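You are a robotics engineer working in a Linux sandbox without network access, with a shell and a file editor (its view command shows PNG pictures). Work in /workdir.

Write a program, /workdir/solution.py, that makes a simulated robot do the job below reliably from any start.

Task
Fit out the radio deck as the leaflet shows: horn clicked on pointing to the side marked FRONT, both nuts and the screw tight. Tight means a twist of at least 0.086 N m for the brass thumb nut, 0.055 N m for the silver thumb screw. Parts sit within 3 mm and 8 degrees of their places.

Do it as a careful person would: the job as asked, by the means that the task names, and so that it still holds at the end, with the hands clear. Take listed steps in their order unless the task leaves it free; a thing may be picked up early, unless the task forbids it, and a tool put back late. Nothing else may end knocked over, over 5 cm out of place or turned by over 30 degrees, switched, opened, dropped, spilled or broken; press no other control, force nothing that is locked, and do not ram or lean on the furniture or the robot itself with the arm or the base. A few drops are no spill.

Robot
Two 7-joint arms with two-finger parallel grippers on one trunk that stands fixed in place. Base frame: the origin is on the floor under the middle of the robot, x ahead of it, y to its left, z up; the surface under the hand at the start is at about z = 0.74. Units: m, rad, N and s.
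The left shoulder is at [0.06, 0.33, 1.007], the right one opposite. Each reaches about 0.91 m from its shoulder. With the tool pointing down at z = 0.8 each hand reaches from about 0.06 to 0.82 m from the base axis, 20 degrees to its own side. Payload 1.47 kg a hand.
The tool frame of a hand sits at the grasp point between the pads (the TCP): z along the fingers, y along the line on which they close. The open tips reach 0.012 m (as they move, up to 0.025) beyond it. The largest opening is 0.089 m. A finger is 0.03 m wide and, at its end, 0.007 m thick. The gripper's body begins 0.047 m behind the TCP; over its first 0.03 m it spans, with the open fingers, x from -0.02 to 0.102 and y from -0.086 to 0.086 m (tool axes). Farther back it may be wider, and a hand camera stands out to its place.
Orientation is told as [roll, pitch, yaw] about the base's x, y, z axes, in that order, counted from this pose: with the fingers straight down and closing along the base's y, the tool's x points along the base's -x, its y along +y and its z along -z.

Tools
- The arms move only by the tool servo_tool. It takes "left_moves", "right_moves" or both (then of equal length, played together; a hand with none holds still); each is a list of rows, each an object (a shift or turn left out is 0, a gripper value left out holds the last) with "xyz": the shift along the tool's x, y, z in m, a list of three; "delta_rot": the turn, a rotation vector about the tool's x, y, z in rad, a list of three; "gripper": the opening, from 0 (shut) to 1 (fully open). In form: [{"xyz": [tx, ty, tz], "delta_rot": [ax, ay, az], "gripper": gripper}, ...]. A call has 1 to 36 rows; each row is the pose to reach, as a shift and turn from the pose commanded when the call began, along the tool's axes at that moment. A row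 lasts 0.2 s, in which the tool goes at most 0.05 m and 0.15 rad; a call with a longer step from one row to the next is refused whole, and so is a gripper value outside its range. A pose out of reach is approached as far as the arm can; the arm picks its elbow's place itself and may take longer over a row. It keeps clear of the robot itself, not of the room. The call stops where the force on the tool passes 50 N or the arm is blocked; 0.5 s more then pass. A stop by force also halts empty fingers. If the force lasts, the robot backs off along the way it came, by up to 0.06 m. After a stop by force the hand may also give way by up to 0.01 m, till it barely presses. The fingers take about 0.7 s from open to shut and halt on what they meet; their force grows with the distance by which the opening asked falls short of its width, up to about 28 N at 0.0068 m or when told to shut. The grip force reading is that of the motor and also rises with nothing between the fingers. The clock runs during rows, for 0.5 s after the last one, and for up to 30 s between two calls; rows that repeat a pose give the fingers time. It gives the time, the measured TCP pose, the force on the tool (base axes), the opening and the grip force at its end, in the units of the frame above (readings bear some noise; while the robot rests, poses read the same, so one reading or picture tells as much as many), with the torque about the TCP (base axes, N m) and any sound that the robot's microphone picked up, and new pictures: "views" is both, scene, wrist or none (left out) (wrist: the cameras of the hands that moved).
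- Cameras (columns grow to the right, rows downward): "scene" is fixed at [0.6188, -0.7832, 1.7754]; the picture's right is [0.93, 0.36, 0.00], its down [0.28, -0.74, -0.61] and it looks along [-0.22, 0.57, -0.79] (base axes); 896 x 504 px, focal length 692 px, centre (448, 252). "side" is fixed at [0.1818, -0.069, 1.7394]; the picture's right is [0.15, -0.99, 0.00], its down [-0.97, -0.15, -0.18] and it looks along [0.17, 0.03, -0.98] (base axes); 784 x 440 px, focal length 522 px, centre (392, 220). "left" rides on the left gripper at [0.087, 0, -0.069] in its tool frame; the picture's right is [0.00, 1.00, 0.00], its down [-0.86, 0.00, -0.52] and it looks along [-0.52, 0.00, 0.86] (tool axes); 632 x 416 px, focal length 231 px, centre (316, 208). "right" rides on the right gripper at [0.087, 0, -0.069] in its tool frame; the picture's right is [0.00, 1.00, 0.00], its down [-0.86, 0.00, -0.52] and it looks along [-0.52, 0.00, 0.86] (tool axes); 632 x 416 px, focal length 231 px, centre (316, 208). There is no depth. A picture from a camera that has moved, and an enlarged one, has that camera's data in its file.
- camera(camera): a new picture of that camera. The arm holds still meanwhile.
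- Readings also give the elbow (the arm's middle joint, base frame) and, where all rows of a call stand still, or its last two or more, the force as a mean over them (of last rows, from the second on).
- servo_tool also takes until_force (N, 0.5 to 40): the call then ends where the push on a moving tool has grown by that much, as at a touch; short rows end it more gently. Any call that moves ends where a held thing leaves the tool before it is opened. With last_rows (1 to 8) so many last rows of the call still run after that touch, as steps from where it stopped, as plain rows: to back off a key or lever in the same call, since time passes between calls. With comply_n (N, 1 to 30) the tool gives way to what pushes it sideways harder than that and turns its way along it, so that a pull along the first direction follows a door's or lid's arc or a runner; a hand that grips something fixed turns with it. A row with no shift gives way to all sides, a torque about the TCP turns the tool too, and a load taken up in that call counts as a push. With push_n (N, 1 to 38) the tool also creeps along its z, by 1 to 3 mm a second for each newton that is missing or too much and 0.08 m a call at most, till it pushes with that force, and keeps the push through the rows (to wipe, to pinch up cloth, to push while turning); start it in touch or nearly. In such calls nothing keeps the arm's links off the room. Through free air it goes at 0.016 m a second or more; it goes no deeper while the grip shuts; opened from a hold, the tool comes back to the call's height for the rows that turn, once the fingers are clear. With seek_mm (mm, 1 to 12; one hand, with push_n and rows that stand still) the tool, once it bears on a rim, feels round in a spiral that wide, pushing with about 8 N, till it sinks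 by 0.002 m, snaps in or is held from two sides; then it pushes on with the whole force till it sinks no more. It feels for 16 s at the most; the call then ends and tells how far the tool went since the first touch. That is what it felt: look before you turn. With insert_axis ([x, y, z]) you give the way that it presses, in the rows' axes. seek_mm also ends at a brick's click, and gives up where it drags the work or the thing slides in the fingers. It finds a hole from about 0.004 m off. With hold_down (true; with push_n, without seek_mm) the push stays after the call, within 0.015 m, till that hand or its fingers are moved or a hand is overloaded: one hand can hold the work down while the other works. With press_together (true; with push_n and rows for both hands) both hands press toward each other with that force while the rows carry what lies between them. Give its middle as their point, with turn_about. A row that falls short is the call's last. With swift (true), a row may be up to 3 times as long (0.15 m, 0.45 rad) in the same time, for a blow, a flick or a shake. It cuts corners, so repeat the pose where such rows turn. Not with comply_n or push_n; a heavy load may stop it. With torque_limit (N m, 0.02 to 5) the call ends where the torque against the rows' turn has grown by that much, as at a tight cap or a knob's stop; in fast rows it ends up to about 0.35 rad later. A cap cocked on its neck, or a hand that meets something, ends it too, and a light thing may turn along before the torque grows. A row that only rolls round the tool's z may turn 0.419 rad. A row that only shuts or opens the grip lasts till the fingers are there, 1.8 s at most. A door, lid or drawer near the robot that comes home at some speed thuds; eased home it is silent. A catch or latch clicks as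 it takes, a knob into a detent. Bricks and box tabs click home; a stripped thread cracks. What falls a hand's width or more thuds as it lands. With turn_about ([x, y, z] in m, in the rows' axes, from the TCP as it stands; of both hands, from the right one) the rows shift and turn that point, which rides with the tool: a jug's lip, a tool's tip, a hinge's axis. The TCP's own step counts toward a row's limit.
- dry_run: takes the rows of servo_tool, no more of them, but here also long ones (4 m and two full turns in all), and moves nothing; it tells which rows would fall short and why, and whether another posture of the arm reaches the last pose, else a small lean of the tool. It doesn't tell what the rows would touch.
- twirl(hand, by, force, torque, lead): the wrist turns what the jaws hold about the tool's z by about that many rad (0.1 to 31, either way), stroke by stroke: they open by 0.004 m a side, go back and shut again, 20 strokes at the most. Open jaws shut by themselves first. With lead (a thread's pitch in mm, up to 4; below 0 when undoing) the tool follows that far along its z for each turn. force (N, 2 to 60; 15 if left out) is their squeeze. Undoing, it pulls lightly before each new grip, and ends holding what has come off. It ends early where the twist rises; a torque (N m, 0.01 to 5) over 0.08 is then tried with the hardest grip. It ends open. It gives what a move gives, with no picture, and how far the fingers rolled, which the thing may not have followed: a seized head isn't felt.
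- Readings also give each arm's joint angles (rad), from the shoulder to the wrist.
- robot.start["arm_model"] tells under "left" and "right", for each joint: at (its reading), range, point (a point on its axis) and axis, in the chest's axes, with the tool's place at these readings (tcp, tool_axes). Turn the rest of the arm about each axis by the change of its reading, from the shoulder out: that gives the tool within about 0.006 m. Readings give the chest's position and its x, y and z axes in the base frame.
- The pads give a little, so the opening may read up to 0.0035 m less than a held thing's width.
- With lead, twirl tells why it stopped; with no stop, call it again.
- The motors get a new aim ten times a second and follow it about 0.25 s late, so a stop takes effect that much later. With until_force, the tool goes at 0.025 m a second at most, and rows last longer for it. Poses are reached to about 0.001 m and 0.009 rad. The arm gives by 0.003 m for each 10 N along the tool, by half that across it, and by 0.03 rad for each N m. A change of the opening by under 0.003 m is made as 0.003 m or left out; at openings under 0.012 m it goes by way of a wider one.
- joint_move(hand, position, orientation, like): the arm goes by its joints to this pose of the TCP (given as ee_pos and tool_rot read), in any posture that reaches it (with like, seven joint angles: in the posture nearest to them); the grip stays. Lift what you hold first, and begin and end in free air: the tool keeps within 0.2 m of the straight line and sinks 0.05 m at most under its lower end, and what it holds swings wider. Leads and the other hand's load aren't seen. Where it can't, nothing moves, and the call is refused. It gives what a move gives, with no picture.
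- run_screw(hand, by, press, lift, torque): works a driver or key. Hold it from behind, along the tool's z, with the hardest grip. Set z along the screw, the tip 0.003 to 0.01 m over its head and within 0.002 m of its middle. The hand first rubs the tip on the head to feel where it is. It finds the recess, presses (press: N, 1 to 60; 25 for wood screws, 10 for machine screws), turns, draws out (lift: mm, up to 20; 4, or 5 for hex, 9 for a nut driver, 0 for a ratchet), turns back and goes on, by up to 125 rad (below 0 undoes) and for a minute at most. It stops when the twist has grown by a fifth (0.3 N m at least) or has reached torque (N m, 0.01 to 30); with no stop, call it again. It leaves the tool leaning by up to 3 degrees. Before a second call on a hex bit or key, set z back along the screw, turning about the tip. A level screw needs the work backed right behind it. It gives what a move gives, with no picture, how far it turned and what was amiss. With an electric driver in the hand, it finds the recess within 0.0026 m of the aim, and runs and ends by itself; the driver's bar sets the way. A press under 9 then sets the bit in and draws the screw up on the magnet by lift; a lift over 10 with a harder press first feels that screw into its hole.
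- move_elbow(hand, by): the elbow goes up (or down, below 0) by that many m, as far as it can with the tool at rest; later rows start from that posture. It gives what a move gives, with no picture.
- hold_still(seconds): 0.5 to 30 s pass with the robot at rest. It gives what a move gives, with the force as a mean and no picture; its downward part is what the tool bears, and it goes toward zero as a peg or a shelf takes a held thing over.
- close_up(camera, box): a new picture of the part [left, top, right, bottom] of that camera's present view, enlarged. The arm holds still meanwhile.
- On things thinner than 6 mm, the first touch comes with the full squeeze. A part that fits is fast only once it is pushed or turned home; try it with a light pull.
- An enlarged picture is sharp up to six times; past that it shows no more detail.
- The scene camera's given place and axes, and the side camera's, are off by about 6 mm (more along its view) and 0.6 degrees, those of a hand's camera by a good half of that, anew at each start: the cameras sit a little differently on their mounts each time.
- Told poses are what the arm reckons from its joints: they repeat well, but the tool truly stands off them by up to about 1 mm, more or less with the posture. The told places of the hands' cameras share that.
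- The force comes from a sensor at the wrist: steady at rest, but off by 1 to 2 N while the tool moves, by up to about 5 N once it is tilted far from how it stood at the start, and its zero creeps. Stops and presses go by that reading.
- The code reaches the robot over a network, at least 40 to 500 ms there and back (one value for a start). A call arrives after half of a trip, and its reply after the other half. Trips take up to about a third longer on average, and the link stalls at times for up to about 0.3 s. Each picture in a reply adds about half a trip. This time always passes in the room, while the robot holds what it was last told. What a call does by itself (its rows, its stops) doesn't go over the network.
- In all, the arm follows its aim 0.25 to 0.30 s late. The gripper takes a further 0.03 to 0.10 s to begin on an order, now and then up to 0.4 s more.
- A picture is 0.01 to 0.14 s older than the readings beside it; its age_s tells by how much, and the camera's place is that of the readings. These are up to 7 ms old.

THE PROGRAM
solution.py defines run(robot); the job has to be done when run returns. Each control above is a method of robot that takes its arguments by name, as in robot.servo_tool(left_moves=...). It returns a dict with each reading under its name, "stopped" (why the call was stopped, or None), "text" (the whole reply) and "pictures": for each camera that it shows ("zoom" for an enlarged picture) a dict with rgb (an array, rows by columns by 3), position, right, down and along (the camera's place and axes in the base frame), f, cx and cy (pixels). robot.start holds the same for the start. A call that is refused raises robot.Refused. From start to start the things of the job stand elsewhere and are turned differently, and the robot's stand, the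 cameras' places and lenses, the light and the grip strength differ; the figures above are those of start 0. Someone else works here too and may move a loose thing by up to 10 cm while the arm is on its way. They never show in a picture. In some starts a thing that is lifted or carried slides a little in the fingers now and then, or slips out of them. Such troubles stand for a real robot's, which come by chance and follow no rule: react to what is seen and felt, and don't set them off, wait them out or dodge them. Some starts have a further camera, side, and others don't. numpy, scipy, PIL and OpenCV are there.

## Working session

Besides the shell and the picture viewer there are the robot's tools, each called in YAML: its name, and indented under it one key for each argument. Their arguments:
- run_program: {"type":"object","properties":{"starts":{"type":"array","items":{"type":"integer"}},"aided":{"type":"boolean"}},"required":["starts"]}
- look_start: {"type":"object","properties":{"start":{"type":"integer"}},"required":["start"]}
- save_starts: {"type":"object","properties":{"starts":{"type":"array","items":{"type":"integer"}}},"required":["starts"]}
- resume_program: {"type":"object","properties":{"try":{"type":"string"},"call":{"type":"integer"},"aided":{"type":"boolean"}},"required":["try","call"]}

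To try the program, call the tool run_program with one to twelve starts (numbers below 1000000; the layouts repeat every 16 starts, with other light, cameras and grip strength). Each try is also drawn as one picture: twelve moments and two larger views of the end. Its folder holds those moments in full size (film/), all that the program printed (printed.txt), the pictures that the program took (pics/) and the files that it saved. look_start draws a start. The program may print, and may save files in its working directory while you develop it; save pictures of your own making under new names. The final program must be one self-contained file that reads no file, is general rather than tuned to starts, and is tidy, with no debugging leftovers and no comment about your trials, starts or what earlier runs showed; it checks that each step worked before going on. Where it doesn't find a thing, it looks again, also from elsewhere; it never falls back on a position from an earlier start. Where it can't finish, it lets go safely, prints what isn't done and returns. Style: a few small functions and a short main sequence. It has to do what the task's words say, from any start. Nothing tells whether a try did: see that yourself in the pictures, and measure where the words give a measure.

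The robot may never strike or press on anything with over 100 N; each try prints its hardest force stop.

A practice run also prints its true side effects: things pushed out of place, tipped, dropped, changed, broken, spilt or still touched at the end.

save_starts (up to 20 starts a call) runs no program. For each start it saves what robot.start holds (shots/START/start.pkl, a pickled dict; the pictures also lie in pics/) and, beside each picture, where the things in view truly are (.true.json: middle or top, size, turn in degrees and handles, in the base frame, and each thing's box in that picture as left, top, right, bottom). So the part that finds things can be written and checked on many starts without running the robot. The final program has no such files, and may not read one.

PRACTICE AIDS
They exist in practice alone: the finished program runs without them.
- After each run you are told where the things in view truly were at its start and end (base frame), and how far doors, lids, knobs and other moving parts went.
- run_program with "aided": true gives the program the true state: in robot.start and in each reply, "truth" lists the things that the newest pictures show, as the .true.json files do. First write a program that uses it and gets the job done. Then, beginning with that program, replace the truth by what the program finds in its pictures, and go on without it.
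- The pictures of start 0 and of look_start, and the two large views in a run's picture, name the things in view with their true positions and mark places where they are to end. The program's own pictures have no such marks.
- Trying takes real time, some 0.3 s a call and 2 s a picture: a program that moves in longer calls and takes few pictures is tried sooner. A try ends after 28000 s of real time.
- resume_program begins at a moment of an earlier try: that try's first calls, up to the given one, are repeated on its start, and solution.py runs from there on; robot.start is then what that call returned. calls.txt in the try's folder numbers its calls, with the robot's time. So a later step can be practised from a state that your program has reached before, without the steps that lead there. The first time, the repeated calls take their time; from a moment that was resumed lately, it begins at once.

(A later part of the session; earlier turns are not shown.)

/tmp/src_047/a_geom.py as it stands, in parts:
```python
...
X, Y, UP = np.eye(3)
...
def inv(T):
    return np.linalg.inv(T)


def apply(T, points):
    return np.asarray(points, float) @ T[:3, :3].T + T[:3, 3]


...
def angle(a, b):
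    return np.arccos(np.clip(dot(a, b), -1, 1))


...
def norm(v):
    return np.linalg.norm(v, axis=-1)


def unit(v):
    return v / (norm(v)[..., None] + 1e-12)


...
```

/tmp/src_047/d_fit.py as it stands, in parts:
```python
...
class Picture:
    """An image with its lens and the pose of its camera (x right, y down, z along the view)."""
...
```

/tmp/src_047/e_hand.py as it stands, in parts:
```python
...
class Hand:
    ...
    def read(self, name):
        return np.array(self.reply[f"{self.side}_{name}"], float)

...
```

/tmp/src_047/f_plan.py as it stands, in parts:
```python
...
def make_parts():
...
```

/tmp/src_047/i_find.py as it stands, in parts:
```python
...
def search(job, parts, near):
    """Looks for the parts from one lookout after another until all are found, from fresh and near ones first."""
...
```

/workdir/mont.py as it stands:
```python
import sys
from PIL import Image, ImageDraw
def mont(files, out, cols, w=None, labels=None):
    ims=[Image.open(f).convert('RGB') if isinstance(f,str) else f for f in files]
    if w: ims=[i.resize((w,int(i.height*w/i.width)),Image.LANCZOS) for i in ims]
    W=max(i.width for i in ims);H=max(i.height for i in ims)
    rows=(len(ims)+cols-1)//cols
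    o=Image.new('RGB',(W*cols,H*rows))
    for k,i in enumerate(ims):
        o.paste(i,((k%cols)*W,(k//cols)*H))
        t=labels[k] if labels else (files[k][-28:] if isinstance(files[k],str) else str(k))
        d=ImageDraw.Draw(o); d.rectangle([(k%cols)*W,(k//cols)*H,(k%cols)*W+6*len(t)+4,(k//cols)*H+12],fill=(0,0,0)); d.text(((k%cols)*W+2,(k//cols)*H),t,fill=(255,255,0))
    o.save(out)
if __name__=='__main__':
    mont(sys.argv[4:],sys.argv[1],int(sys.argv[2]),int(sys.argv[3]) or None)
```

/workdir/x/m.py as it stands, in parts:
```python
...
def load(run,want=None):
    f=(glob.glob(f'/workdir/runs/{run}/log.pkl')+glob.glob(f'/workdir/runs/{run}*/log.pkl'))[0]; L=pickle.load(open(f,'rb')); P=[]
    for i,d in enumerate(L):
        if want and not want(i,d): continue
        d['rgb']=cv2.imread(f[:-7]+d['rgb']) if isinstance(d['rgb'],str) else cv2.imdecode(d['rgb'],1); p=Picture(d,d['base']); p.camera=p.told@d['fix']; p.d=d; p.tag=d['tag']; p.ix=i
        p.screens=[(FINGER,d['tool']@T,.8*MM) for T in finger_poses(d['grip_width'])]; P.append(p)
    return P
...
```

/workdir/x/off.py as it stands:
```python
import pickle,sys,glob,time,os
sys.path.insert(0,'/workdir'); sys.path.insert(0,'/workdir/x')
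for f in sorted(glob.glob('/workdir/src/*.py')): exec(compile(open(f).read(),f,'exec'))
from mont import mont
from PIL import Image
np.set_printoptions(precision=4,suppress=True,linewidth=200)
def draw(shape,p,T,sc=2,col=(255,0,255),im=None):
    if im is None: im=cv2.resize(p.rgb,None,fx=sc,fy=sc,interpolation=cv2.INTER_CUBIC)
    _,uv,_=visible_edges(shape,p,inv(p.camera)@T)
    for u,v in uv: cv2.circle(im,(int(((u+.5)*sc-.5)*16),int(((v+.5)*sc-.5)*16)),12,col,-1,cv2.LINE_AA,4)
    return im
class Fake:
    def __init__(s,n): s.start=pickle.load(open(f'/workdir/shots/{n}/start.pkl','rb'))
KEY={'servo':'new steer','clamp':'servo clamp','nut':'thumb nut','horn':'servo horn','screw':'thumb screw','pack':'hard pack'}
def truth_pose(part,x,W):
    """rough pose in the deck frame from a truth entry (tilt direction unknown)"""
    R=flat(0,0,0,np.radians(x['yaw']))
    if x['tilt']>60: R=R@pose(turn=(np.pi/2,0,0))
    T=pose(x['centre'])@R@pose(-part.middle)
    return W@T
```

```bash
cd /workdir && cat x/m.py; cat x/t22.py; cat x/r5.py; grep -h "measure.*horn" runs/045_start5*/full.txt | cut -c1-150 | head -60
```

```text
"""m.py runs(comma) selection(tags or indices, comma) cols width [nofit]"""
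exec(open('/workdir/x/off.py').read())
SH={p.name:p.shape for p in make_parts()}; SH['deck']=DECK; SH['finger']=FINGER
def load(run,want=None):
    f=(glob.glob(f'/workdir/runs/{run}/log.pkl')+glob.glob(f'/workdir/runs/{run}*/log.pkl'))[0]; L=pickle.load(open(f,'rb')); P=[]
    for i,d in enumerate(L):
        if want and not want(i,d): continue
        d['rgb']=cv2.imread(f[:-7]+d['rgb']) if isinstance(d['rgb'],str) else cv2.imdecode(d['rgb'],1); p=Picture(d,d['base']); p.camera=p.told@d['fix']; p.d=d; p.tag=d['tag']; p.ix=i
        p.screens=[(FINGER,d['tool']@T,.8*MM) for T in finger_poses(d['grip_width'])]; P.append(p)
    return P
if __name__=='__main__' and sys.argv[0].endswith('m.py'):
    ims=[];lab=[]
    for run in sys.argv[1].split(','):
        sel=sys.argv[2].split(',')
        if ':' in run: run,sel=run.split(':')[0],run.split(':')[1:]
        if sel[0]=='list':
            lo,hi=map(int,(sel[1:]+['0','9999'])[:2]) if len(sel)!=2 else (int(sel[1]),9999)
            load(run,lambda i,d:print(f"{i}:{d['tag']}@{d['call']}",end=' ') if lo<=d['call']<=hi else None); print(); sys.exit()
        for a in list(sel):
            if '-' in a: lo,hi=a.split('-'); sel+=[str(k) for k in range(int(lo),int(hi)+1)]
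        for p in load(run,lambda i,d:d['tag'] in sel or str(i) in sel):
            if p.tag in sel or str(p.ix) in sel:
                im=cv2.resize(p.rgb,None,fx=2,fy=2,interpolation=cv2.INTER_CUBIC); best={}
                for n,T,s in p.d['fits']:
                    if n not in best or s>=best[n][1]-.02: best[n]=(T,s)
                if len(sys.argv)<=5:
                    for n,(T,s) in best.items():
                        if n in SH and n!='finger': draw(SH[n],p,p.camera@T,im=im,col=(255,0,255) if n!='deck' else (0,255,255))
                ims.append(Image.fromarray(im)); lab.append(f"{run} {p.ix} {p.tag} c{p.d['call']} "+' '.join(f'{n}:{s:.2f}' for n,(T,s) in best.items()))
    mont(ims,'/workdir/v/a.png',int(sys.argv[3]),int(sys.argv[4]),labels=lab)
"""t22.py run:idx,idx ... : replay recognise from scratch on chosen pictures"""
exec(open('/workdir/x/t10.py').read().split("def one")[0])
def one(a):
    run,i=a; p=load(run,lambda k,d:k==i)[0]
    name=p.d['fits'][0][0]; job=Job.__new__(Job); job.parts=make_parts()
    for q,(n,T,s) in zip(job.parts,p.d['parts']): q.pose=T
    part=[q for q in job.parts if q.name==name][0]; part.pose=None
    ts=tr(p,KEY[name.split()[-1]]); t=min(ts,key=lambda t:norm(p.project(apply(p.d['base'],t['centre']))-p.size/2)) if ts else None
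    c=apply(p.d['base'],t['centre']) if t else None
    t0=time.time(); recognise(job,part,FH(p),p.at_height(p.size/2,part.middle[2])); dt=time.time()-t0
    if part.pose is None: o='NONE'; im=cv2.resize(p.rgb,None,fx=2,fy=2)
    else:
        T=inv(p.d['base'])@part.pose; im=draw(part.shape,p,part.pose)
        o=f"e{((part.place-c)*1e3).round(0)} yaw{np.degrees(wrap(yaw_of(T)-np.radians(t['yaw']))):.0f} tilt{np.degrees(angle(T[:3,2],UP)):.0f}/{t['tilt']}" if t else 'FALSE'
    o+=f" off{norm(p.project(c)-p.size/2):.0f}px" if t else ''
    print(run,i,name,o,f'{dt:.1f}s',flush=True); return Image.fromarray(im).resize((480,316)),f'{run} {i} {o}'
if __name__=='__main__':
    import multiprocessing as mp
    cv2.setNumThreads(1)
    A=[(a.split(':')[0],int(i)) for a in sys.argv[1:] for i in a.split(':')[1].split(',')]
    R=mp.Pool(2).map(one,A,1); mont([r[0] for r in R[:24]],'/workdir/v/a.png',4,400,labels=[r[1] for r in R[:24]])
def run(robot):
    import traceback
    job=restore(robot,'043_start46/snap_to_pack.pkl'); servo,clamp,_,_,horn,screw,pack=job.parts
    job.hands[0].robot.n=658; h=job.hand=job.hands[0]; h.parked=False; job.hands[1].parked=True; h.tool=h.read_pose(); pack.pose=None
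    try: fit(job,pack)
    except Exception: traceback.print_exc(file=_sys.stdout)
    dump()
measure [548] horn est [-58.35   0.75  58.38] r[5.4 0.2 2.8] | true-est [ 1.8 -0.3 -0.5] yaw 2 tilt 6 #117
measure [563] horn est [-58.36   0.27  56.49] r[-0.1 -0.2  2.8] | true-est [ 1.8 -0.3 -0.5] yaw 2 tilt 0 #120
measure [520] horn est [-58.18   0.49  58.49] r[ 5.5 -0.3  0.5] | true-est [-0.7 -0.4 -0.2] yaw 1 tilt 6 #105
measure [535] horn est [-57.97  -0.04  56.24] r[0.  0.3 0.9] | true-est [-1.1  0.1 -0.1] yaw 1 tilt 0 #108
measure [506] horn est [-57.9    0.82  58.35] r[ 5.2 -0.1 -2.1] | true-est [ 1.2  0.7 -0.5] yaw -2 tilt 6 #100
measure [521] horn est [-57.91   0.7   56.64] r[-0.4 -0.2 -2.1] | true-est [ 1.1  0.7 -1. ] yaw -3 tilt 0 #103
measure [653] horn est [-58.16   0.46  58.8 ] r[ 5.5 -0.1  2.4] | true-est [ 0.1 -2.1 -0.9] yaw 2 tilt 6 #148
measure [668] horn est [-58.2   -0.09  56.52] r[-0.   0.2  3.6] | true-est [ 0.9 -1.9 -0.7] yaw 4 tilt 0 #151
measure [516] horn est [-57.71   0.54  58.58] r[ 5.6  0.4 -2.4] | true-est [ 0.4 -1.  -1.1] yaw -2 tilt 6 #108
measure [531] horn est [-57.45  -0.09  56.13] r[ 0.3  0.1 -2.1] | true-est [ 0.3 -0.6 -0.5] yaw -2 tilt 0 #111
measure [532] horn est [-58.46   0.19  58.73] r[ 5.6 -0.2  2.2] | true-est [ 0.5 -0.8 -1. ] yaw 2 tilt 6 #106
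measure [547] horn est [-58.73  -0.16  56.35] r[ 0.2 -0.4  3.5] | true-est [ 0.1 -0.8 -0.8] yaw 4 tilt 0 #109
measure [497] horn est [-58.01   0.47  58.3 ] r[5.3 0.5 0.1] | true-est [-0.9 -0.2 -0.6] yaw -0 tilt 6 #96
measure [512] horn est [-57.88   0.12  56.21] r[0.3 0.3 0.1] | true-est [-0.9  0.  -0.6] yaw -0 tilt 0 #99
measure [503] horn est [-58.62   0.39  58.03] r[5.1 0.2 1.7] | true-est [-1.  -0.3  0.8] yaw 2 tilt 6 #100
measure [518] horn est [-58.5    0.44  56.5 ] r[-0.4 -0.3  1.2] | true-est [-1.1 -0.4  0.3] yaw 1 tilt 0 #103
measure [624] horn est [-58.42   0.81  58.35] r[ 5.2 -0.2 -1.4] | true-est [-0.7 -1.2 -0.7] yaw -1 tilt 6 #126
measure [639] horn est [-58.42   0.5   56.53] r[-0.3 -0.2 -1.2] | true-est [-0.7 -1.  -1.1] yaw -1 tilt 0 #129
measure [504] horn est [-58.38   0.85  58.4 ] r[ 5.7 -0.4  4.4] | true-est [ 0.6  0.  -0.7] yaw 4 tilt 6 #100
measure [509] horn est [-58.74   0.78  58.26] r[5.5 3.3 3.6] | true-est [ 0.8  0.3 -0.5] yaw 4 tilt 6 #102
measure [524] horn est [-58.52   0.43  56.28] r[-0.3 -0.1  4.9] | true-est [ 0.6  0.5 -0.6] yaw 5 tilt 0 #105
```

```bash
cd /workdir && python mont.py v/a.png 4 400 $(for i in 675 677 680 681 685 688 689 693 694 699 705 717 726 731 749 754; do echo runs/047_start65/pics/${i}_zoom.png; done)
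```

```text
(no output)
```

View /workdir/v/a.png

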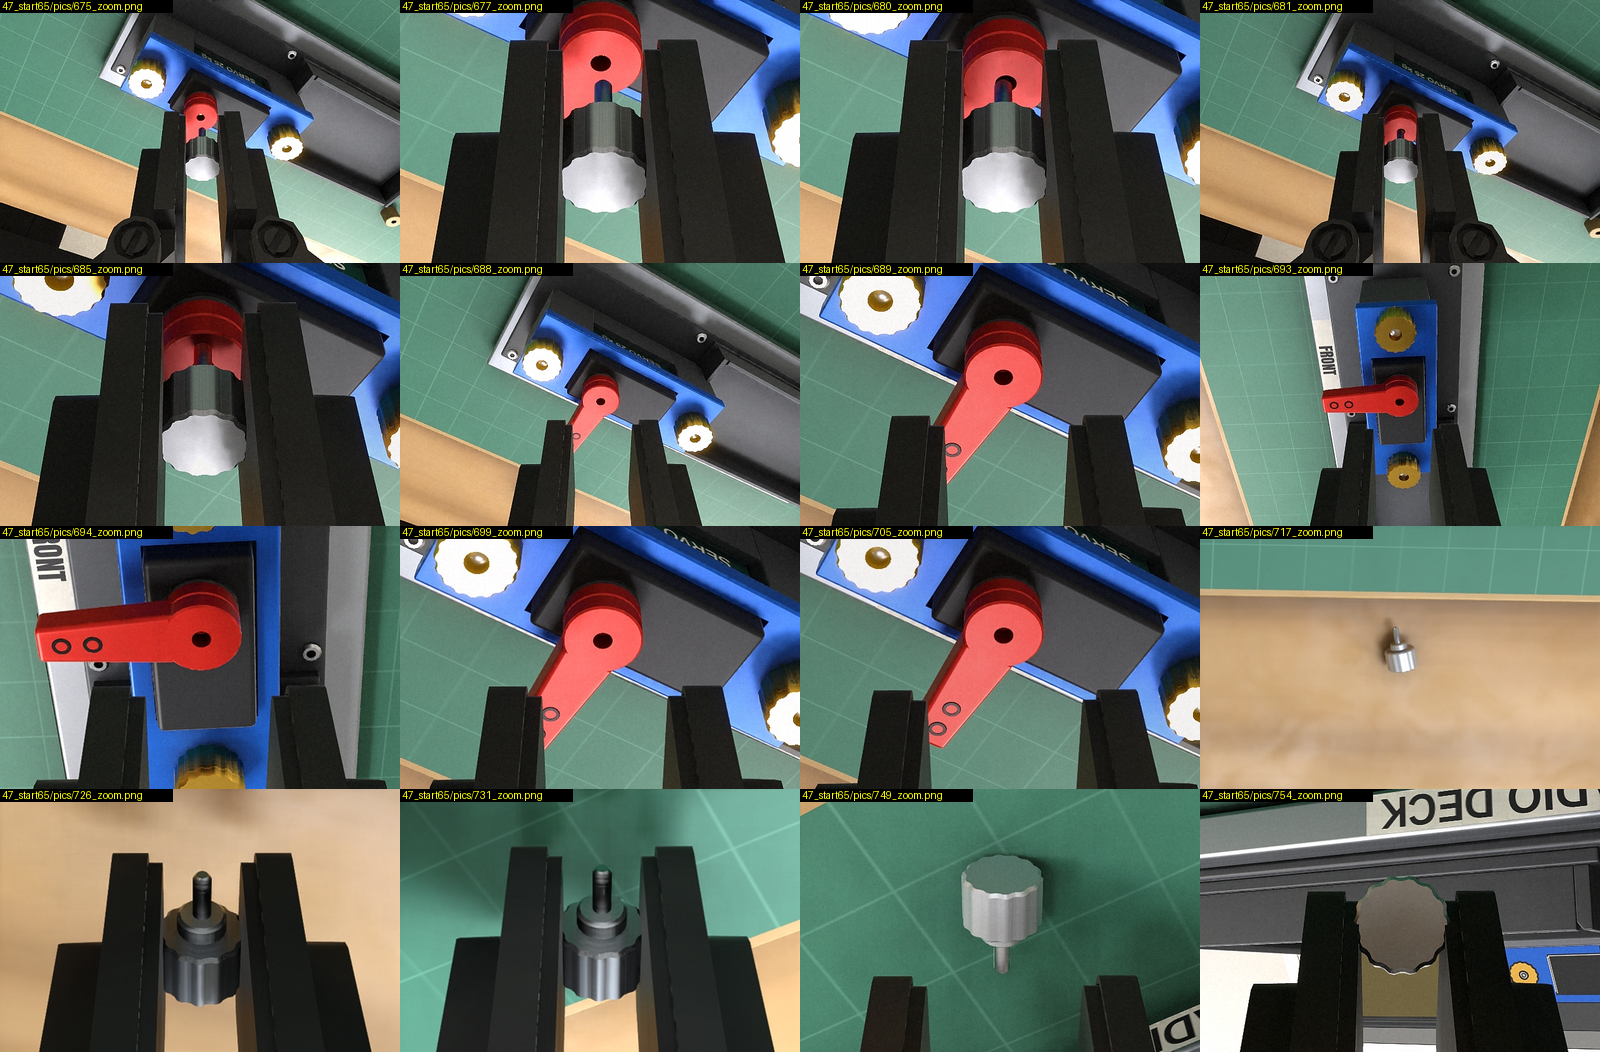

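```bash
cd /workdir && cat > x/pc.py <<'E'
import sys,os
r='/workdir/runs/'+sys.argv[1]
calls=[l.split() for l in open(r+'/calls.txt')]
pc=[c for c in calls if c[3] in('close_up','camera')]
pics=sorted((f for f in os.listdir(r+'/pics') if f.endswith('png') and not f.startswith('000')),key=lambda f:int(f.split('_')[0]))
m={c[0]:p for c,p in zip(pc,pics)}
lo,hi=map(int,sys.argv[2:4])
for c in calls[lo-1:hi]: print(c[0],c[1],c[3],m.get(c[0],''),end=' | ')
E
python x/pc.py 047_start65 615 655; echo; cat runs/047_start65/pics/685_zoom.json; grep -n -A32 "take.*screw" runs/043_start49/full.txt | cut -c1-260 | head -60
```

```text
615 1017.5 close_up 670_zoom.png | 616 1019.1 servo_tool  | 617 1022.1 servo_tool  | 618 1023.1 servo_tool  | 619 1023.2 close_up 674_zoom.png | 620 1023.4 close_up 675_zoom.png | 621 1024.4 servo_tool  | 622 1024.5 close_up 677_zoom.png | 623 1024.7 close_up 678_zoom.png | 624 1026.0 servo_tool  | 625 1026.1 close_up 680_zoom.png | 626 1026.3 close_up 681_zoom.png | 627 1028.1 servo_tool  | 628 1030.7 servo_tool  | 629 1031.8 servo_tool  | 630 1031.8 close_up 685_zoom.png | 631 1033.4 servo_tool  | 632 1034.8 servo_tool  | 633 1034.9 close_up 688_zoom.png | 634 1035.2 close_up 689_zoom.png | 635 1036.7 servo_tool  | 636 1040.0 servo_tool  | 637 1040.8 servo_tool  | 638 1040.9 close_up 693_zoom.png | 639 1041.1 close_up 694_zoom.png | 640 1042.6 servo_tool  | 641 1045.8 servo_tool  | 642 1046.7 servo_tool  | 643 1046.7 close_up 698_zoom.png | 644 1047.0 close_up 699_zoom.png | 645 1048.4 servo_tool  | 646 1049.4 servo_tool  | 647 1052.0 servo_tool  | 648 1053.2 servo_tool  | 649 1054.0 servo_tool  | 650 1054.5 close_up 705_zoom.png | 651 1061.7 servo_tool  | 652 1067.1 servo_tool  | 653 1068.3 servo_tool  | 654 1069.1 servo_tool  | 655 1069.9 servo_tool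  | 
{"position": [0.5824, 0.0021, 0.9158], "right": [0.5143, -0.8576, -0.0057], "down": [-0.7411, -0.4477, 0.5003], "along": [-0.4317, -0.2531, -0.8658], "f": 1376.2, "cx": 292.2, "cy": -111.0, "age_s": 0.037}64:take right lean0 spot[0. 5.] [546] screw est [140.21 -52.41  -0.26] r[-0. -0. 15.] | true-est [-0.3  0.9  0.8] yaw -0 tilt 0 #113
65-    until_force [548] t 918.1 tool [140.5 -52.2  34.3] F [ 0.   0.4 -0.9] T [-0.08  0.01 -0.03] w 0.0228 
66-    until_force [550] t 921.3 part [140.2 -51.9  25.1] F [ 0.   0.3 -0.9] T [-0.05  0.   -0.02] w 0.0125 
67-    until_force [563] t 931.6 part [-58.1   0.6  61.3] F [ 0.2  0.4 -0.7] T [-0.04  0.02 -0.02] w 0.0122 stopped in row 3 (right hand): touch
68-    push_n,comply_n [564] t 934.3 part [-58.3   0.8  61.2] F [-0.1  0.   5.3] T [-0.03  0.01 -0.01] w 0.0122 
69-measure [570] screw est None #123
70-measure [576] screw est None #125
71-measure [581] screw est None #127
72-screw: it does not sit in its seat
73-found [598] screw est [ -3.94 -74.82   6.24] r[ 49.3 -93.9 -93.9] | true-est [-1.5  1.6 -1.1] yaw -124 tilt 90 #131
74:take left lean0 spot[0. 5.] [602] screw est [ -4.65 -74.18   6.24] r[ 49.7 -93.5 -93.5] | true-est [-0.8  1.  -1.1] yaw -124 tilt 90 #132
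75-    until_force [604] t 1002.7 tool [-18.  -65.   25.8] F [-0.1 -0.2  0.3] T [ 0.01 -0.03  0.01] w 0.0228 
76-    until_force [606] t 1005.9 part [ -4.3 -73.9  30.8] F [-0.4  0.   0.2] T [-0.01 -0.07  0.  ] w 0.0122 
77-    until_force [612] t 1015.2 part [  4.7 -67.1   6.6] F [-0.3  0.   0.8] T [-0.04 -0.07  0.01] w 0.0122 stopped in row 8 (left hand): touch
78:take right lean45 spot[-9.   3.2] [624] screw est [  4.94 -67.23   6.24] r[ 87.7 -23.6 -23.6] | true-est [-0.2 -1.1 -0.9] yaw -29 tilt 90 #135
79-    until_force [626] t 1043.5 tool [ -7.3 -87.8  28.3] F [-1.   0.4  1.7] T [-0.04  0.01 -0.02] w 0.0209 
80-    until_force [628] t 1047.0 part [  5.4 -67.7  30.7] F [-0.3  0.5  0. ] T [-0.05  0.   -0.04] w 0.0122 
81-    until_force [638] t 1060.2 part [-58.   -4.   63.5] F [ 1.3 -0.8 -0.3] T [0.16 0.14 0.09] w 0.0122 stopped in row 8 (right hand): touch
82-    until_force [652] t 1067.6 part [-58.9  -1.   59.4] F [ 1.3 -0.7 -0.6] T [0.17 0.18 0.11] w 0.0122 stopped in row 4 (right hand): touch
83-    push_n,comply_n [653] t 1070.2 part [-58.9  -0.8  59.4] F [ 1.5 -0.3  4.4] T [0.26 0.19 0.07] w 0.0122 
84-measure [659] screw est [-57.97  -0.17  60.17] r[ -0.1  -0.2 -90.4] | true-est [-0.5 -1.1 -1.3] yaw -35 tilt 0 #149
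85-    until_force [665] t 1086.0 tool [-58.1   0.   90.6] F [ 0.1  0.5 -0.8] T [-0.07  0.03 -0.02] w 0.0171 
86-    torque_limit [695] t 1169.8 tool [-58.    0.1  90.1] F [-0.3  0.7 -0.9] T [-0.04  0.03 -0.09] w 0.0122 stopped in row 11 (right hand): the torque grew by the amount asked
87-    torque_limit [698] t 1175.0 tool [-58.   -0.4  90.2] F [-0.2  0.6 -0.8] T [-0.05  0.05 -0.11] w 0.0122 stopped in row 3 (right hand): the torque grew by the amount asked
88-    torque_limit [701] t 1178.6 tool [-58.1  -0.4  90.3] F [-0.1  0.5 -0.8] T [-0.05  0.06 -0.11] w 0.0122 stopped in row 4 (right hand): the torque grew by the amount asked
89-    twirl [704] t 1193.2 tool [-58.3   0.2  90.5] F [ 0.2  0.4 -0.9] T [-0.07  0.06 -0.03] w 0.0194 fingers rolled: 0.017 | strokes: 2 | stopped: the twist at the wrist rose to the torque asked for
90-measure [709] screw est [-58.15   0.25  57.39] r[  0.1   0.2 -90.4] | true-est [ 0.3 -1.2 -1.1] yaw -34 tilt 0 #152
91-SNAP to_pack call 709
92-take right lean0 spot[0. 7.] [713] pack est [297.46  30.37  -0.36] r[ -0.   -0.  119.4] | true-est [-0.1 -1.  -1.3] yaw 120 tilt 0 #153
93-    until_force [715] t 1217.4 tool [298.   31.1  35.8] F [ 0.1  0.3 -0.7] T [-0.05  0.04 -0.01] w 0.0574 
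94-    until_force [717] t 1220.8 part [298.1  30.   24.9] F [ 0.1  0.3 -2.8] T [-0.04  0.05 -0.02] w 0.0467 
95-    until_force [731] t 1237.2 part [42.5  0.7 26.5] F [ 1.7  0.5 -4.6] T [0.07 0.01 0.09] w 0.0467 stopped in row 5 (right hand): touch
96-    push_n,comply_n [732] t 1239.8 part [42.5  0.4 17.2] F [-0.1  0.6  1.8] T [0.1  0.16 0.06] w 0.0467 
97-measure [738] pack est [43.12  0.26 16.67] r[-0.3  0.4 -0.4] | true-est [-0.6 -1.1 -0.7] yaw -0 tilt 0 #163
```

View /workdir/runs/047_start65/pics/685_zoom.png

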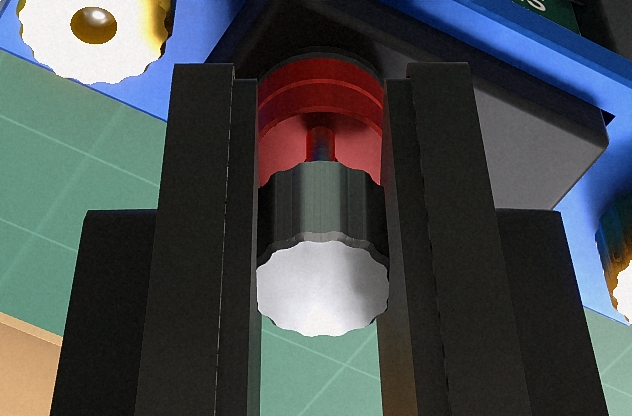

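```bash
cd /workdir && python - <<'E'
import glob,re
for f in sorted(glob.glob('runs/04[356]_*/full.txt')):
    L=open(f).read().split('\n')
    for i,l in enumerate(L):
        if l.startswith('measure') and 'screw' in l and ('push_n' in L[i-1] or 'until_force' in L[i-1]):
            k=i-1
            while 'push_n' in L[k] or ('until_force' in L[k] and 'push_n' in L[k-1]): k-=1
            o=[re.search(r'part \[([^\]]*)\]',x).group(1)+('S' if 'seek' in x else '') for x in L[k:i] if 'part [' in x]
            tk=[x for x in L[:i] if x.startswith('take') and 'screw' in x][-1]
            print(f[5:16],tk[5:18],' > '.join(' '.join(s.split()) for s in o),'|',' '.join(l.split('est')[1].split())[:45])
E
cat > solution.py <<'E'
import numpy as np
def tr(r):
    th=r['truth']; th=th if isinstance(th,list) else th['things']
    for t in th:
        if 'screw' in t['name'] or 'horn' in t['name']: print('  ',{k:v for k,v in t.items() if k!='box'})
def st(r):
    print({k:r[k] for k in r if k.startswith(('left_ee','right_ee','left_force','right_force','right_grip','left_grip','right_ft','right_tool'))}); tr(r)
def run(robot):
    print(robot.start['text'][-600:]); st(robot.start)
    r=robot.close_up(camera='right',box=[216,130,416,260]); st(r)
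E
```

```text
043_start38 left lean45 s -58.6 0.2 59.1 > -58.7 0.3 59.1 | [-58.87 0.06 59.81] r[-0.1 0.1 90. ] | true-
043_start39 right lean45  -58.1 -0.6 63.5 > -58.4 -0.4 59. | [-57.51 -0.12 60.1 ] r[ -0.1 -0.1 -90.2] | tr
043_start40 right lean45  -58.5 0.1 59.3 > -58.6 0.1 59.3 | [-58.27 0.22 60. ] r[ -0. -0.2 -45.2] | true-
043_start41 left lean15 s -58.7 -0.6 58. > -58.7 -0.7 58. | [-57.78 0.06 60.52] r[ 0.1 -0. -59.8] | true-
043_start42 right lean45  -58.1 0. 59.3 > -58.1 0.1 59.2 | [-58.05 0.14 60.29] r[ -0.1 -0.2 -90.2] | tru
043_start43 right lean45  -58.1 0.1 59.4 > -58.1 0.1 59.3 | [-57.42 0.21 60.32] r[ -0.1 -0.2 -90.3] | tru
043_start44 right lean35  -57.9 0.6 59.5 > -58. 0.8 59.4 | [-57.61 0.3 60.07] r[ -0. -0.1 -180. ] | true
043_start45 right lean45  -57.9 -0.6 60.3 > -57.8 -0.5 60.3 | [-57.84 -0.22 60. ] r[ -0. -0.1 -90.2] | true
043_start46 left lean35 s -57.8 -0.1 61.4 > -57.7 -0. 61.1 | [-58.04 -0.01 59.55] r[ 0.1 -0. 75.2] | true-
043_start47 right lean45  -58. 0.3 59.1 > -58.1 0.4 59.1 | [-57.75 0.08 60.19] r[ -0.1 -0.1 -90.7] | tru
043_start48 right lean45  -57.6 1.4 63.6 > -57.7 1.4 63.6 > -56.4 2.3 59.1S | [-57.78 1.19 59.54] r[ 0. 0. -47.] | true-
043_start49 right lean0 s -58.1 0.6 61.3 > -58.3 0.8 61.2 | None #123
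043_start49 right lean45  -58.9 -1. 59.4 > -58.9 -0.8 59.4 | [-57.97 -0.17 60.17] r[ -0.1 -0.2 -90.4] | tr
045_start50 left lean45 s -58.7 0.4 59.1 > -58.5 0.4 59.1 | [-58.64 0.53 59.85] r[-0. 0.1 90. ] | true-
045_start51 left lean35 s -58.6 0.4 62.4 > -58.3 0.2 62.4 > -56.4 -0.3 59. S | [-57.94 0.19 59.91] r[ 0. 0. 76.9] | true-
045_start52 left lean45 s -58.1 -0.1 58.7 > -57.9 -0.1 58.8 | [-58.21 0.4 60. ] r[-0. 0. 90.1] | true-
045_start53 left lean0 sp -59. -0.7 62.1 > -59.7 -1.6 57.6 | [-58.03 0.19 59.74] r[ -0.1 -0.4 134.4] | tru
045_start54 left lean45 s -57.9 -0.2 59.2 > -57.9 -0.2 59.3 | [-58.15 0.01 59.32] r[-0. -0. 89.7] | true-
045_start55 right lean45  -59.4 -0.3 59.7 > -59.2 -0.1 59.1 | [-58.32 -0.44 60.13] r[ -0.1 -0.2 -90.9] | tr
045_start56 right lean45  -58. 0.4 59.3 > -58.1 0.3 59.4 | [-58.18 0.48 59.57] r[ 0. 0.1 -45.2] | true-
045_start57 left lean15 s -58.1 0.4 62. > -58.1 0.6 62. > -59.7 -0.4 57.2S | [-58.34 0.4 60.19] r[ 0. -0.1 -59.8] | true-
045_start58 right lean35  -58.8 -0.2 59. > -58.8 -0.1 58.9 | [-58.62 0.09 59.45] r[ -0.1 0.1 179.6] | true
045_start59 right lean45  -58.3 -0.1 59.1 > -58.4 -0.1 59. | [-58.13 0.15 59.89] r[ -0.1 -0.2 -90.3] | tru
045_start60 right lean45  -58.9 -1. 58.7 > -59. -1. 58.6 | [-58.04 -0.58 59.87] r[ -0.1 -0.1 -75. ] | tr
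045_start61 right lean45  -58.9 0.3 58.8 > -58.9 0.3 58.8 | [-58.38 0.51 60.21] r[ -0.1 -0.2 -90.3] | tru
046_start3/ right lean35  -57.6 -0.8 59.2 > -57.8 -0.1 58.3 | None #179
046_start8/ right lean35  -58.2 -0.2 58.8 > -58.5 0. 58.7 | [-57.38 -0.38 59.7 ] r[ -0.2 -0.2 -179.9] | t
```

resume_program:
  try: "047_start65"
  call: 628
  aided: true

```text
start 65: the program ran to its end; ended at 1031 s after 1 calls; force stops 0; side effects: sd screw is still touched; picture: runs/048_start65/film.png
truly, at the start (base frame, m): new steering servo middle [0.369, 0.139, 0.762], turned 7.0 degrees; blue servo clamp middle [0.555, 0.116, 0.76], turned -90.0 degrees; yellow hard pack middle [0.542, -0.397, 0.762], turned 30.0 degrees; brass thumb nut middle [0.436, 0.222, 0.744], turned -149.0 degrees; brass thumb nut middle [0.465, 0.115, 0.754], turned -90.0 degrees; red servo horn middle [0.538, 0.038, 0.754], turned 135.0 degrees; silver thumb screw middle [0.46, -0.24, 0.761], turned -90.0 degrees; radio deck middle [0.51, -0.1, 0.778], turned -90.0 degrees; green parts board middle [0.51, -0.1, 0.749], turned -90.0 degrees; beige tent roll middle [0.412, 0.32, 0.761], turned -90.0 degrees; yellow tool chest middle [0.505, 0.315, 0.764], turned -90.0 degrees; radio deck leaflet middle [0.743, -0.083, 0.873], turned -88.0 degrees; green jerry can middle [0.425, 0.398, 0.774], turned -90.0 degrees; red fire extinguisher middle [0.51, 0.385, 0.774], turned -90.0 degrees; white cool box lid middle [0.585, 0.33, 0.757], turned -90.0 degrees
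truly, at the end (base frame, m): new steering servo middle [0.507, -0.052, 0.788], turned -89.0 degrees; blue servo clamp middle [0.507, -0.052, 0.797], turned -89.0 degrees; yellow hard pack middle [0.542, -0.397, 0.762], turned 30.0 degrees; brass thumb nut middle [0.506, -0.017, 0.804], turned 176.0 degrees; brass thumb nut middle [0.508, -0.087, 0.804], turned -123.0 degrees; red servo horn middle [0.496, -0.042, 0.81], turned -89.0 degrees; silver thumb screw middle [0.51, -0.039, 0.824], turned -73.0 degrees; radio deck middle [0.508, -0.1, 0.778], turned -89.0 degrees; green parts board middle [0.51, -0.1, 0.749], turned -90.0 degrees; radio deck leaflet middle [0.743, -0.083, 0.873], turned -88.0 degrees; red jerry can middle [0.425, 0.45, 0.774], turned -90.0 degrees; green jerry can middle [0.425, 0.398, 0.774], turned -90.0 degrees; white gas bottle middle [0.51, 0.448, 0.772], turned -90.0 degrees; beige tent roll middle [0.412, 0.32, 0.761], turned -90.0 degrees; roof rack middle [0.5, 0.621, 0.785], turned -90.0 degrees; red fire extinguisher middle [0.51, 0.385, 0.774], turned -90.0 degrees
183, -0.583, -0.295, 2.374, -0.166, 1.33, -0.337]
left_elbow: [-0.06, 0.323, 1.2789]
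right_ee_pos: [0.5086, -0.0402, 0.844]
right_tool_rot: [-0.005, 0.021, -2.601]
right_force: [-0.1, 0.4, 4.8]
right_mean force: [-0.47, 0.03, 4.54]
right_ft_torque: [-0.16, -0.01, -0.02]
right_grip_width: 0.012
right_grip_force: 28.0
right_joint angles: [0.428, 0.351, 0.155, 1.97, -0.066, 0.805, 0.079]
right_elbow: [0.1931, -0.261, 1.2639]
right joints allow a turn about the tool's z of: [3.142, -3.665]
chest position: [-0.0003, -0.0, 1.007]
chest axes: [[1.0, 0.0, 0.0001], [0.0, 1.0, 0.0], [-0.0001, 0.0, 1.0]]
{'left_ee_pos': [0.3301, 0.4987, 1.0269], 'left_force': [0.4, -0.3, 0.1], 'left_grip_width': 0.0248, 'left_grip_force': 0.0, 'right_ee_pos': [0.5086, -0.0402, 0.844], 'right_tool_rot': [-0.005, 0.021, -2.601], 'right_force': [-0.1, 0.4, 4.8], 'right_ft_torque': [-0.16, -0.01, -0.02], 'right_grip_width': 0.012, 'right_grip_force': 28.0}
   {'name': 'red servo horn', 'centre': [0.496, -0.042, 0.81], 'size': [0.014, 0.036, 0.008], 'yaw': -89.0, 'tilt': 0, 'foot_top_z': [0.806, 0.814]}
   {'name': 'silver thumb screw', 'centre': [0.51, -0.039, 0.824], 'size': [0.012, 0.012, 0.019], 'yaw': -73.0, 'tilt': 2, 'foot_top_z': [0.814, 0.833]}
{}
   {'name': 'red servo horn', 'centre': [0.496, -0.042, 0.81], 'size': [0.014, 0.036, 0.008], 'yaw': -89.0, 'tilt': 0, 'foot_top_z': [0.806, 0.814]}
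   {'name': 'silver thumb screw', 'centre': [0.51, -0.039, 0.824], 'size': [0.012, 0.012, 0.019], 'yaw': -73.0, 'tilt': 2, 'foot_top_z': [0.814, 0.833]}
```

```bash
cd /workdir && cp /tmp/src_047/../src_047/*.py /tmp/ 2>/dev/null; cat src/*.py > solution.py; cat x/off.py; cat > x/t30.py <<'E'
exec(open('/workdir/x/m.py').read().split("if __name__")[0])
parts={p.name:p for p in make_parts()}
for run in sys.argv[2:]:
    L=pickle.load(open(f'/workdir/runs/{run}/log.pkl','rb')); name=sys.argv[1]; q=parts[name]; print(run)
    for i,d in enumerate(L):
        F=[(T,s) for n,T,s in d['fits'] if n==name]
        if not F or not d['truth']: continue
        th=d['truth']; th=th if isinstance(th,list) else th['things']; th=[t for t in th if name.split()[-1] in t['name']]
        if not th: continue
        p=Picture(dict(d,rgb=np.zeros((416,632,3),np.uint8)),d['base']); cam=p.told@d['fix']
        T,s=max(F,key=lambda f:f[1]); est=apply(cam@T,q.middle); t=min((apply(d['base'],t['centre']) for t in th),key=lambda c:norm(c-est))
        ray=unit(est-cam[:3,3]); e=t-est
        print(f"  {i} {d['tag']} c{d['call']} share {s:.2f} est {(est*1e3).round(1)} true-est {(e*1e3).round(1)} along {e@ray*1e3:.1f} tilt {np.degrees(angle((cam@T)[:3,2],UP)):.0f}/{th[0]['tilt']} intool {(apply(inv(d['tool']),est)*1e3).round(1)}")
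E
python x/t30.py screw 043_start49 045_start53 045_start57 | cut -c1-170 | head -70
```

```text
import pickle,sys,glob,time,os
sys.path.insert(0,'/workdir'); sys.path.insert(0,'/workdir/x')
for f in sorted(glob.glob('/workdir/src/*.py')): exec(compile(open(f).read(),f,'exec'))
from mont import mont
from PIL import Image
np.set_printoptions(precision=4,suppress=True,linewidth=200)
def draw(shape,p,T,sc=2,col=(255,0,255),im=None):
    if im is None: im=cv2.resize(p.rgb,None,fx=sc,fy=sc,interpolation=cv2.INTER_CUBIC)
    _,uv,_=visible_edges(shape,p,inv(p.camera)@T)
    for u,v in uv: cv2.circle(im,(int(((u+.5)*sc-.5)*16),int(((v+.5)*sc-.5)*16)),12,col,-1,cv2.LINE_AA,4)
    return im
class Fake:
    def __init__(s,n): s.start=pickle.load(open(f'/workdir/shots/{n}/start.pkl','rb'))
KEY={'servo':'new steer','clamp':'servo clamp','nut':'thumb nut','horn':'servo horn','screw':'thumb screw','pack':'hard pack'}
def truth_pose(part,x,W):
    """rough pose in the deck frame from a truth entry (tilt direction unknown)"""
    R=flat(0,0,0,np.radians(x['yaw']))
    if x['tilt']>60: R=R@pose(turn=(np.pi/2,0,0))
    T=pose(x['centre'])@R@pose(-part.middle)
    return W@T
043_start49
  19 recognise c70 share 0.41 est [ -51.3 -117.6    1. ] true-est [190.4  68.6   8.8] along 34.3 tilt 86/0 intool [-95.5 115.1 249.7]
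  20 recognise c71 share 0.30 est [  46.8 -101.9    9.3] true-est [92.3 52.9  0.5] along 38.8 tilt 162/0 intool [-78.3 213.2 246.3]
  21 recognise c72 share 0.46 est [ -89.7 -100.5    2.2] true-est [228.9  51.4   7.7] along 30.8 tilt 99/0 intool [-78.8  76.7 253.8]
  22 recognise c73 share 0.34 est [  22.  -104.4    6.3] true-est [117.1  55.3   3.5] along 42.1 tilt 90/0 intool [-81.5 188.5 248.4]
  26 recognise c80 share 0.38 est [-65.2 138.3   6.4] true-est [ 204.3 -187.3    3.4] along -122.7 tilt 122/0 intool [ 125.9 -165.2  248.5]
  27 recognise c81 share 0.10 est [  43.4 -172.4   -3.8] true-est [ 95.8 123.4  13.6] along -25.2 tilt 98/0 intool [-15.4 130.6 218. ]
  28 recognise c82 share 0.45 est [   9.5 -100.9    1.9] true-est [129.7  51.9   7.9] along 8.9 tilt 97/0 intool [ 12.1  56.2 220. ]
  29 recognise c83 share 0.30 est [  47.9 -117.8    1.2] true-est [91.3 68.8  8.6] along 7.5 tilt 82/0 intool [ 26.3  95.4 225.3]
  32 recognise c93 share 0.67 est [139.9 -50.4   9.2] true-est [ 0.3 -0.2  1. ] along -1.0 tilt 5/0 intool [-24.9 -26.1 262.5]
  33 recognise c94 share 0.29 est [352.3  67.2  -3.7] true-est [-212.1 -117.9   13.9] along -136.3 tilt 90/0 intool [ 83.9 186.2 310.3]
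  34 recognise c95 share 0.22 est [356.4 -60.9  -3.8] true-est [-216.1   10.3   14. ] along -113.5 tilt 120/0 intool [-38.6 190.4 272.8]
  35 recognise c96 share 0.24 est [356.5 117.6  -3.7] true-est [-216.3 -168.2   13.9] along -166.5 tilt 90/0 intool [132.  190.3 325. ]
  37 recognise c101 share 0.89 est [140.5 -49.9   9.5] true-est [-0.3 -0.7  0.7] along -0.8 tilt 0/0 intool [-55.6  86.2 191.5]
  113 recognise c546 share 0.97 est [139.8 -50.9  11.4] true-est [ 0.1 -0.7 -1.3] along 1.4 tilt 0/0 intool [-1.3 -1.4 50.3]
  114 see_held c551 share 0.92 est [139.9 -52.3  35.5] true-est [0.1 1.7 0.6] along -1.6 tilt 0/1 intool [-0.5 -0.  23.9]
  115 see_held c555 share 0.97 est [-57.7   0.8  83.4] true-est [-1.1  0.8  0.8] along -1.4 tilt 0/1 intool [ 0.2 -0.  23.1]
  117 see_held c558 share 0.97 est [-57.9   0.9  83.4] true-est [-0.   0.7  0.8] along -1.0 tilt 0/0 intool [ 0.2 -0.  23.1]
  119 see_held c561 share 0.97 est [-58.4   0.3  75. ] true-est [-0.3 -0.   1.2] along -0.9 tilt 0/0 intool [ 0.3 -0.  23. ]
  121 see_held c566 share 0.99 est [-58.1   0.3  72.1] true-est [-0.7  0.3  1.2] along -1.3 tilt 0/0 intool [ 0.2 -0.  23. ]
  123 measure c570 share 0.45 est [-55.7   0.8  73.2] true-est [ 43.7 -70.5 -67.8] along 104.0 tilt 0/90 intool [ 0.   2.5 46.7]
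  125 measure c576 share 0.35 est [-57.9   2.9  71.6] true-est [ 45.7 -72.8 -66.2] along 81.6 tilt 0/90 intool [ 0.1  2.6 48.4]
  127 measure c581 share 0.44 est [-55.7   0.8  73.4] true-est [ 43.6 -70.5 -68. ] along 104.3 tilt 0/90 intool [ 0.   2.6 47.6]
  128 recognise c587 share 1.00 est [-49.4 -14.6  44.9] true-est [ 37.4 -55.1 -39.5] along 70.7 tilt 93/90 intool [-16.6   0.9  76.1]
  130 recognise c597 share 0.32 est [-83.1 130.6   7. ] true-est [  69.7 -198.4   -1.8] along -117.3 tilt 82/90 intool [ 107.  -174.8  243.7]
  131 recognise c598 share 0.80 est [-12.  -69.3   6.9] true-est [-1.4  1.5 -1.7] along 1.6 tilt 89/90 intool [ 19.7  16.8 217.8]
  132 recognise c602 share 0.96 est [-12.6 -68.8   6.3] true-est [-0.8  1.  -1.1] along 1.6 tilt 90/90 intool [ 5.6  0.1 46.6]
  133 see_held c607 share 0.96 est [-12.2 -68.6  31. ] true-est [-0.1  0.9 -0.8] along 1.0 tilt 90/90 intool [ 6.2 -0.  19.5]
  134 see_held c611 share 0.98 est [  0.4 -75.5  18.3] true-est [-0.9  1.6 -1.1] along 0.2 tilt 90/90 intool [ 6.1 -0.  19.6]
  135 recognise c624 share 0.94 est [ -0.1 -75.8   6.7] true-est [-0.  -0.9 -1.3] along 0.7 tilt 90/90 intool [ 7.3 -1.7 46.7]
  136 see_held c629 share 0.98 est [  1.  -75.5  30.5] true-est [-0.1 -1.2 -0.2] along -1.1 tilt 90/90 intool [ 5.5 -0.1 25.7]
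  137 see_held c634 share 0.69 est [-59.2   0.6  82.1] true-est [ 0.4 -1.   0.2] along -0.2 tilt 0/0 intool [ 5.7 -0.  25.9]
  139 see_held c640 share 0.78 est [-57.4  -4.   76.6] true-est [ 0.1 -0.7 -0.3] along 0.3 tilt 0/1 intool [ 5.9  0.  25.5]
  141 see_held c643 share 0.75 est [-57.5  -0.6  74.1] true-est [ 0.3 -1.  -0.8] along 0.7 tilt 0/1 intool [ 5.9  0.  25.5]
  143 see_held c646 share 0.80 est [-58.3   0.4  74.2] true-est [-0.  -1.  -0.8] along 0.8 tilt 0/0 intool [ 5.9 -0.  25.4]
  145 see_held c649 share 0.77 est [-57.2   0.1  75.4] true-est [-0.1 -0.7 -0.9] along 0.9 tilt 0/0 intool [ 5.9  0.  25.4]
  147 see_held c655 share 0.80 est [-58.5  -0.4  68.5] true-est [ 0.2 -1.  -0. ] along 0.0 tilt 1/0 intool [ 5.9  0.  25.4]
  149 measure c659 share 0.96 est [-58.   -0.1  69.8] true-est [-0.5 -1.1 -1.3] along 1.3 tilt 0/0 intool [ 7.5  1.1 49.9]
  152 measure c709 share 0.98 est [-58.1   0.2  67. ] true-est [ 0.3 -1.2 -1.1] along 1.5 tilt 0/0 intool [ 0.5  0.1 44.7]
045_start53
  19 recognise c75 share 0.38 est [ -78.8 -115.7    3.1] true-est [219.6  66.4   8.6] along 28.7 tilt 104/0 intool [-91.9  88.4 248.4]
  20 recognise c76 share 0.46 est [-129.1 -100.3    0. ] true-est [269.9  50.9  11.7] along 6.2 tilt 93/0 intool [-78.1  38.1 256.1]
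  21 recognise c77 share 0.40 est [-116.9 -108.5    0.8] true-est [257.6  59.1  10.9] along 11.7 tilt 79/0 intool [-85.7  50.3 252.9]
  22 recognise c78 share 0.31 est [  27.2 -101.4    9.5] true-est [113.6  52.    2.2] along 44.2 tilt 163/0 intool [-76.3 194.3 246. ]
  27 recognise c86 share 0.45 est [-71.1 124.5   6.7] true-est [ 211.9 -173.9    5. ] along -119.0 tilt 55/0 intool [ 108.8 -159.2  247.2]
  28 recognise c87 share 0.32 est [  40.  -109.2   -4.2] true-est [100.8  59.8  15.9] along 3.6 tilt 81/0 intool [ 23.   84.5 230.8]
  29 recognise c88 share 0.04 est [  24.  -138.7   -3.7] true-est [116.8  89.3  15.4] along -9.4 tilt 90/0 intool [ -7.5  94.1 220.7]
  30 recognise c89 share 0.17 est [ 109.7 -195.6   -4.5] true-est [ 31.1 146.2  16.2] along -50.2 tilt 77/0 intool [ 11.7 195.  227.4]
  33 recognise c101 share 0.32 est [353.5  89.8  -3.8] true-est [-213.  -141.3   14.4] along -149.4 tilt 107/0 intool [103.8 188.5 315.6]
  34 recognise c102 share 0.62 est [139.  -49.2   8.3] true-est [ 1.5 -2.2  2.3] along -2.3 tilt 5/0 intool [-26.1 -25.5 262.3]
  35 recognise c103 share 0.18 est [356.2  28.4  -3.5] true-est [-215.7  -79.9   14.1] along -125.7 tilt 120/0 intool [ 45.3 191.5 297. ]
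  36 recognise c104 share 0.43 est [ 185.8 -115.4    1.3] true-est [-45.3  63.9   9.3] along -25.1 tilt 81/0 intool [-91.2  21.5 249.3]
  38 recognise c110 share 0.84 est [139.3 -50.   13.1] true-est [ 1.2 -1.5 -2.5] along 2.7 tilt 1/0 intool [-52.3  84.4 187. ]
  152 recognise c679 share 0.99 est [138.4 -50.5   9.5] true-est [2.1 1.3 1.8] along -2.9 tilt 0/0 intool [-0.6 -2.7 49.8]
  153 see_held c684 share 0.96 est [137.8 -50.8  36.7] true-est [1.7 1.7 1.6] along -2.8 tilt 1/1 intool [-1.1  0.  23.1]
  154 see_held c688 share 0.95 est [-57.4  -0.4  82. ] true-est [0.9 1.3 1.3] along -2.0 tilt 0/0 intool [-0.7  0.  22.6]
  156 see_held c691 share 0.97 est [-57.3   1.2  82.3] true-est [0.9 2.2 1.1] along -2.3 tilt 0/0 intool [-0.7  0.  22.7]
  158 see_held c694 share 0.95 est [-58.5   0.4  75.2] true-est [1.1 1.  1.3] along -2.0 tilt 0/1 intool [-0.6  0.  22.6]
  160 see_held c699 share 0.85 est [-59.   -1.2  67.7] true-est [0.8 1.5 1.7] along -2.4 tilt 0/0 intool [-0.5  0.  22.5]
  162 measure c703 share 0.98 est [-58.1   0.2  69.4] true-est [-0.   0.5  0.2] along -0.4 tilt 0/0 intool [ 2.4 -0.9 48.1]
  165 measure c752 share 0.99 est [-58.1   0.1  67.1] true-est [0.9 0.4 0.6] along -1.0 tilt 0/0 intool [ 0.5 -0.5 45.1]
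045_start57
  18 recognise c64 share 0.72 est [141.5 -50.5  17.9] true-est [-1.8 -0.8 -7.2] along 7.3 tilt 3/0 intool [-24.4 -23.1 253.7]
  19 recognise c65 share 0.41 est [355.1  91.9  -3.4] true-est [-215.4 -143.2   14.1] along -152.7 tilt 91/0 intool [105.1 190.7 316.2]
  20 recognise c66 share 0.32 est [358.1 -73.6  -3.1] true-est [-218.4   22.3   13.9] along -117.7 tilt 123/0 intool [-53.  193.4 267.5]
  21 recognise c67 share 0.37 est [ 356.5 -110.6   -0.6] true-est [-216.8   59.3   11.3] along -121.5 tilt 180/0 intool [-87.7 191.7 254.2]
  23 recognise c72 share 0.72 est [132.7 139.2   5.7] true-est [   7.  -190.5    5. ] along -111.0 tilt 53/0 intool [ 77.1 214.  236.5]
  24 recognise c73 share 0.88 est [141.5 -50.2   9.5] true-est [-1.8 -1.1  1.3] along -1.9 tilt 0/0 intool [-55.3  86.1 190.6]
  104 recognise c522 share 0.95 est [140.1 -50.7  11.7] true-est [-0.6  0.1  0.1] along 0.1 tilt 3/0 intool [-1.9 -0.9 48.8]
  105 see_held c527 share 0.95 est [138.6 -51.5  35.4] true-est [0.8 0.9 2.4] along -2.6 tilt 0/0 intool [-1.8 -0.  25.4]
```

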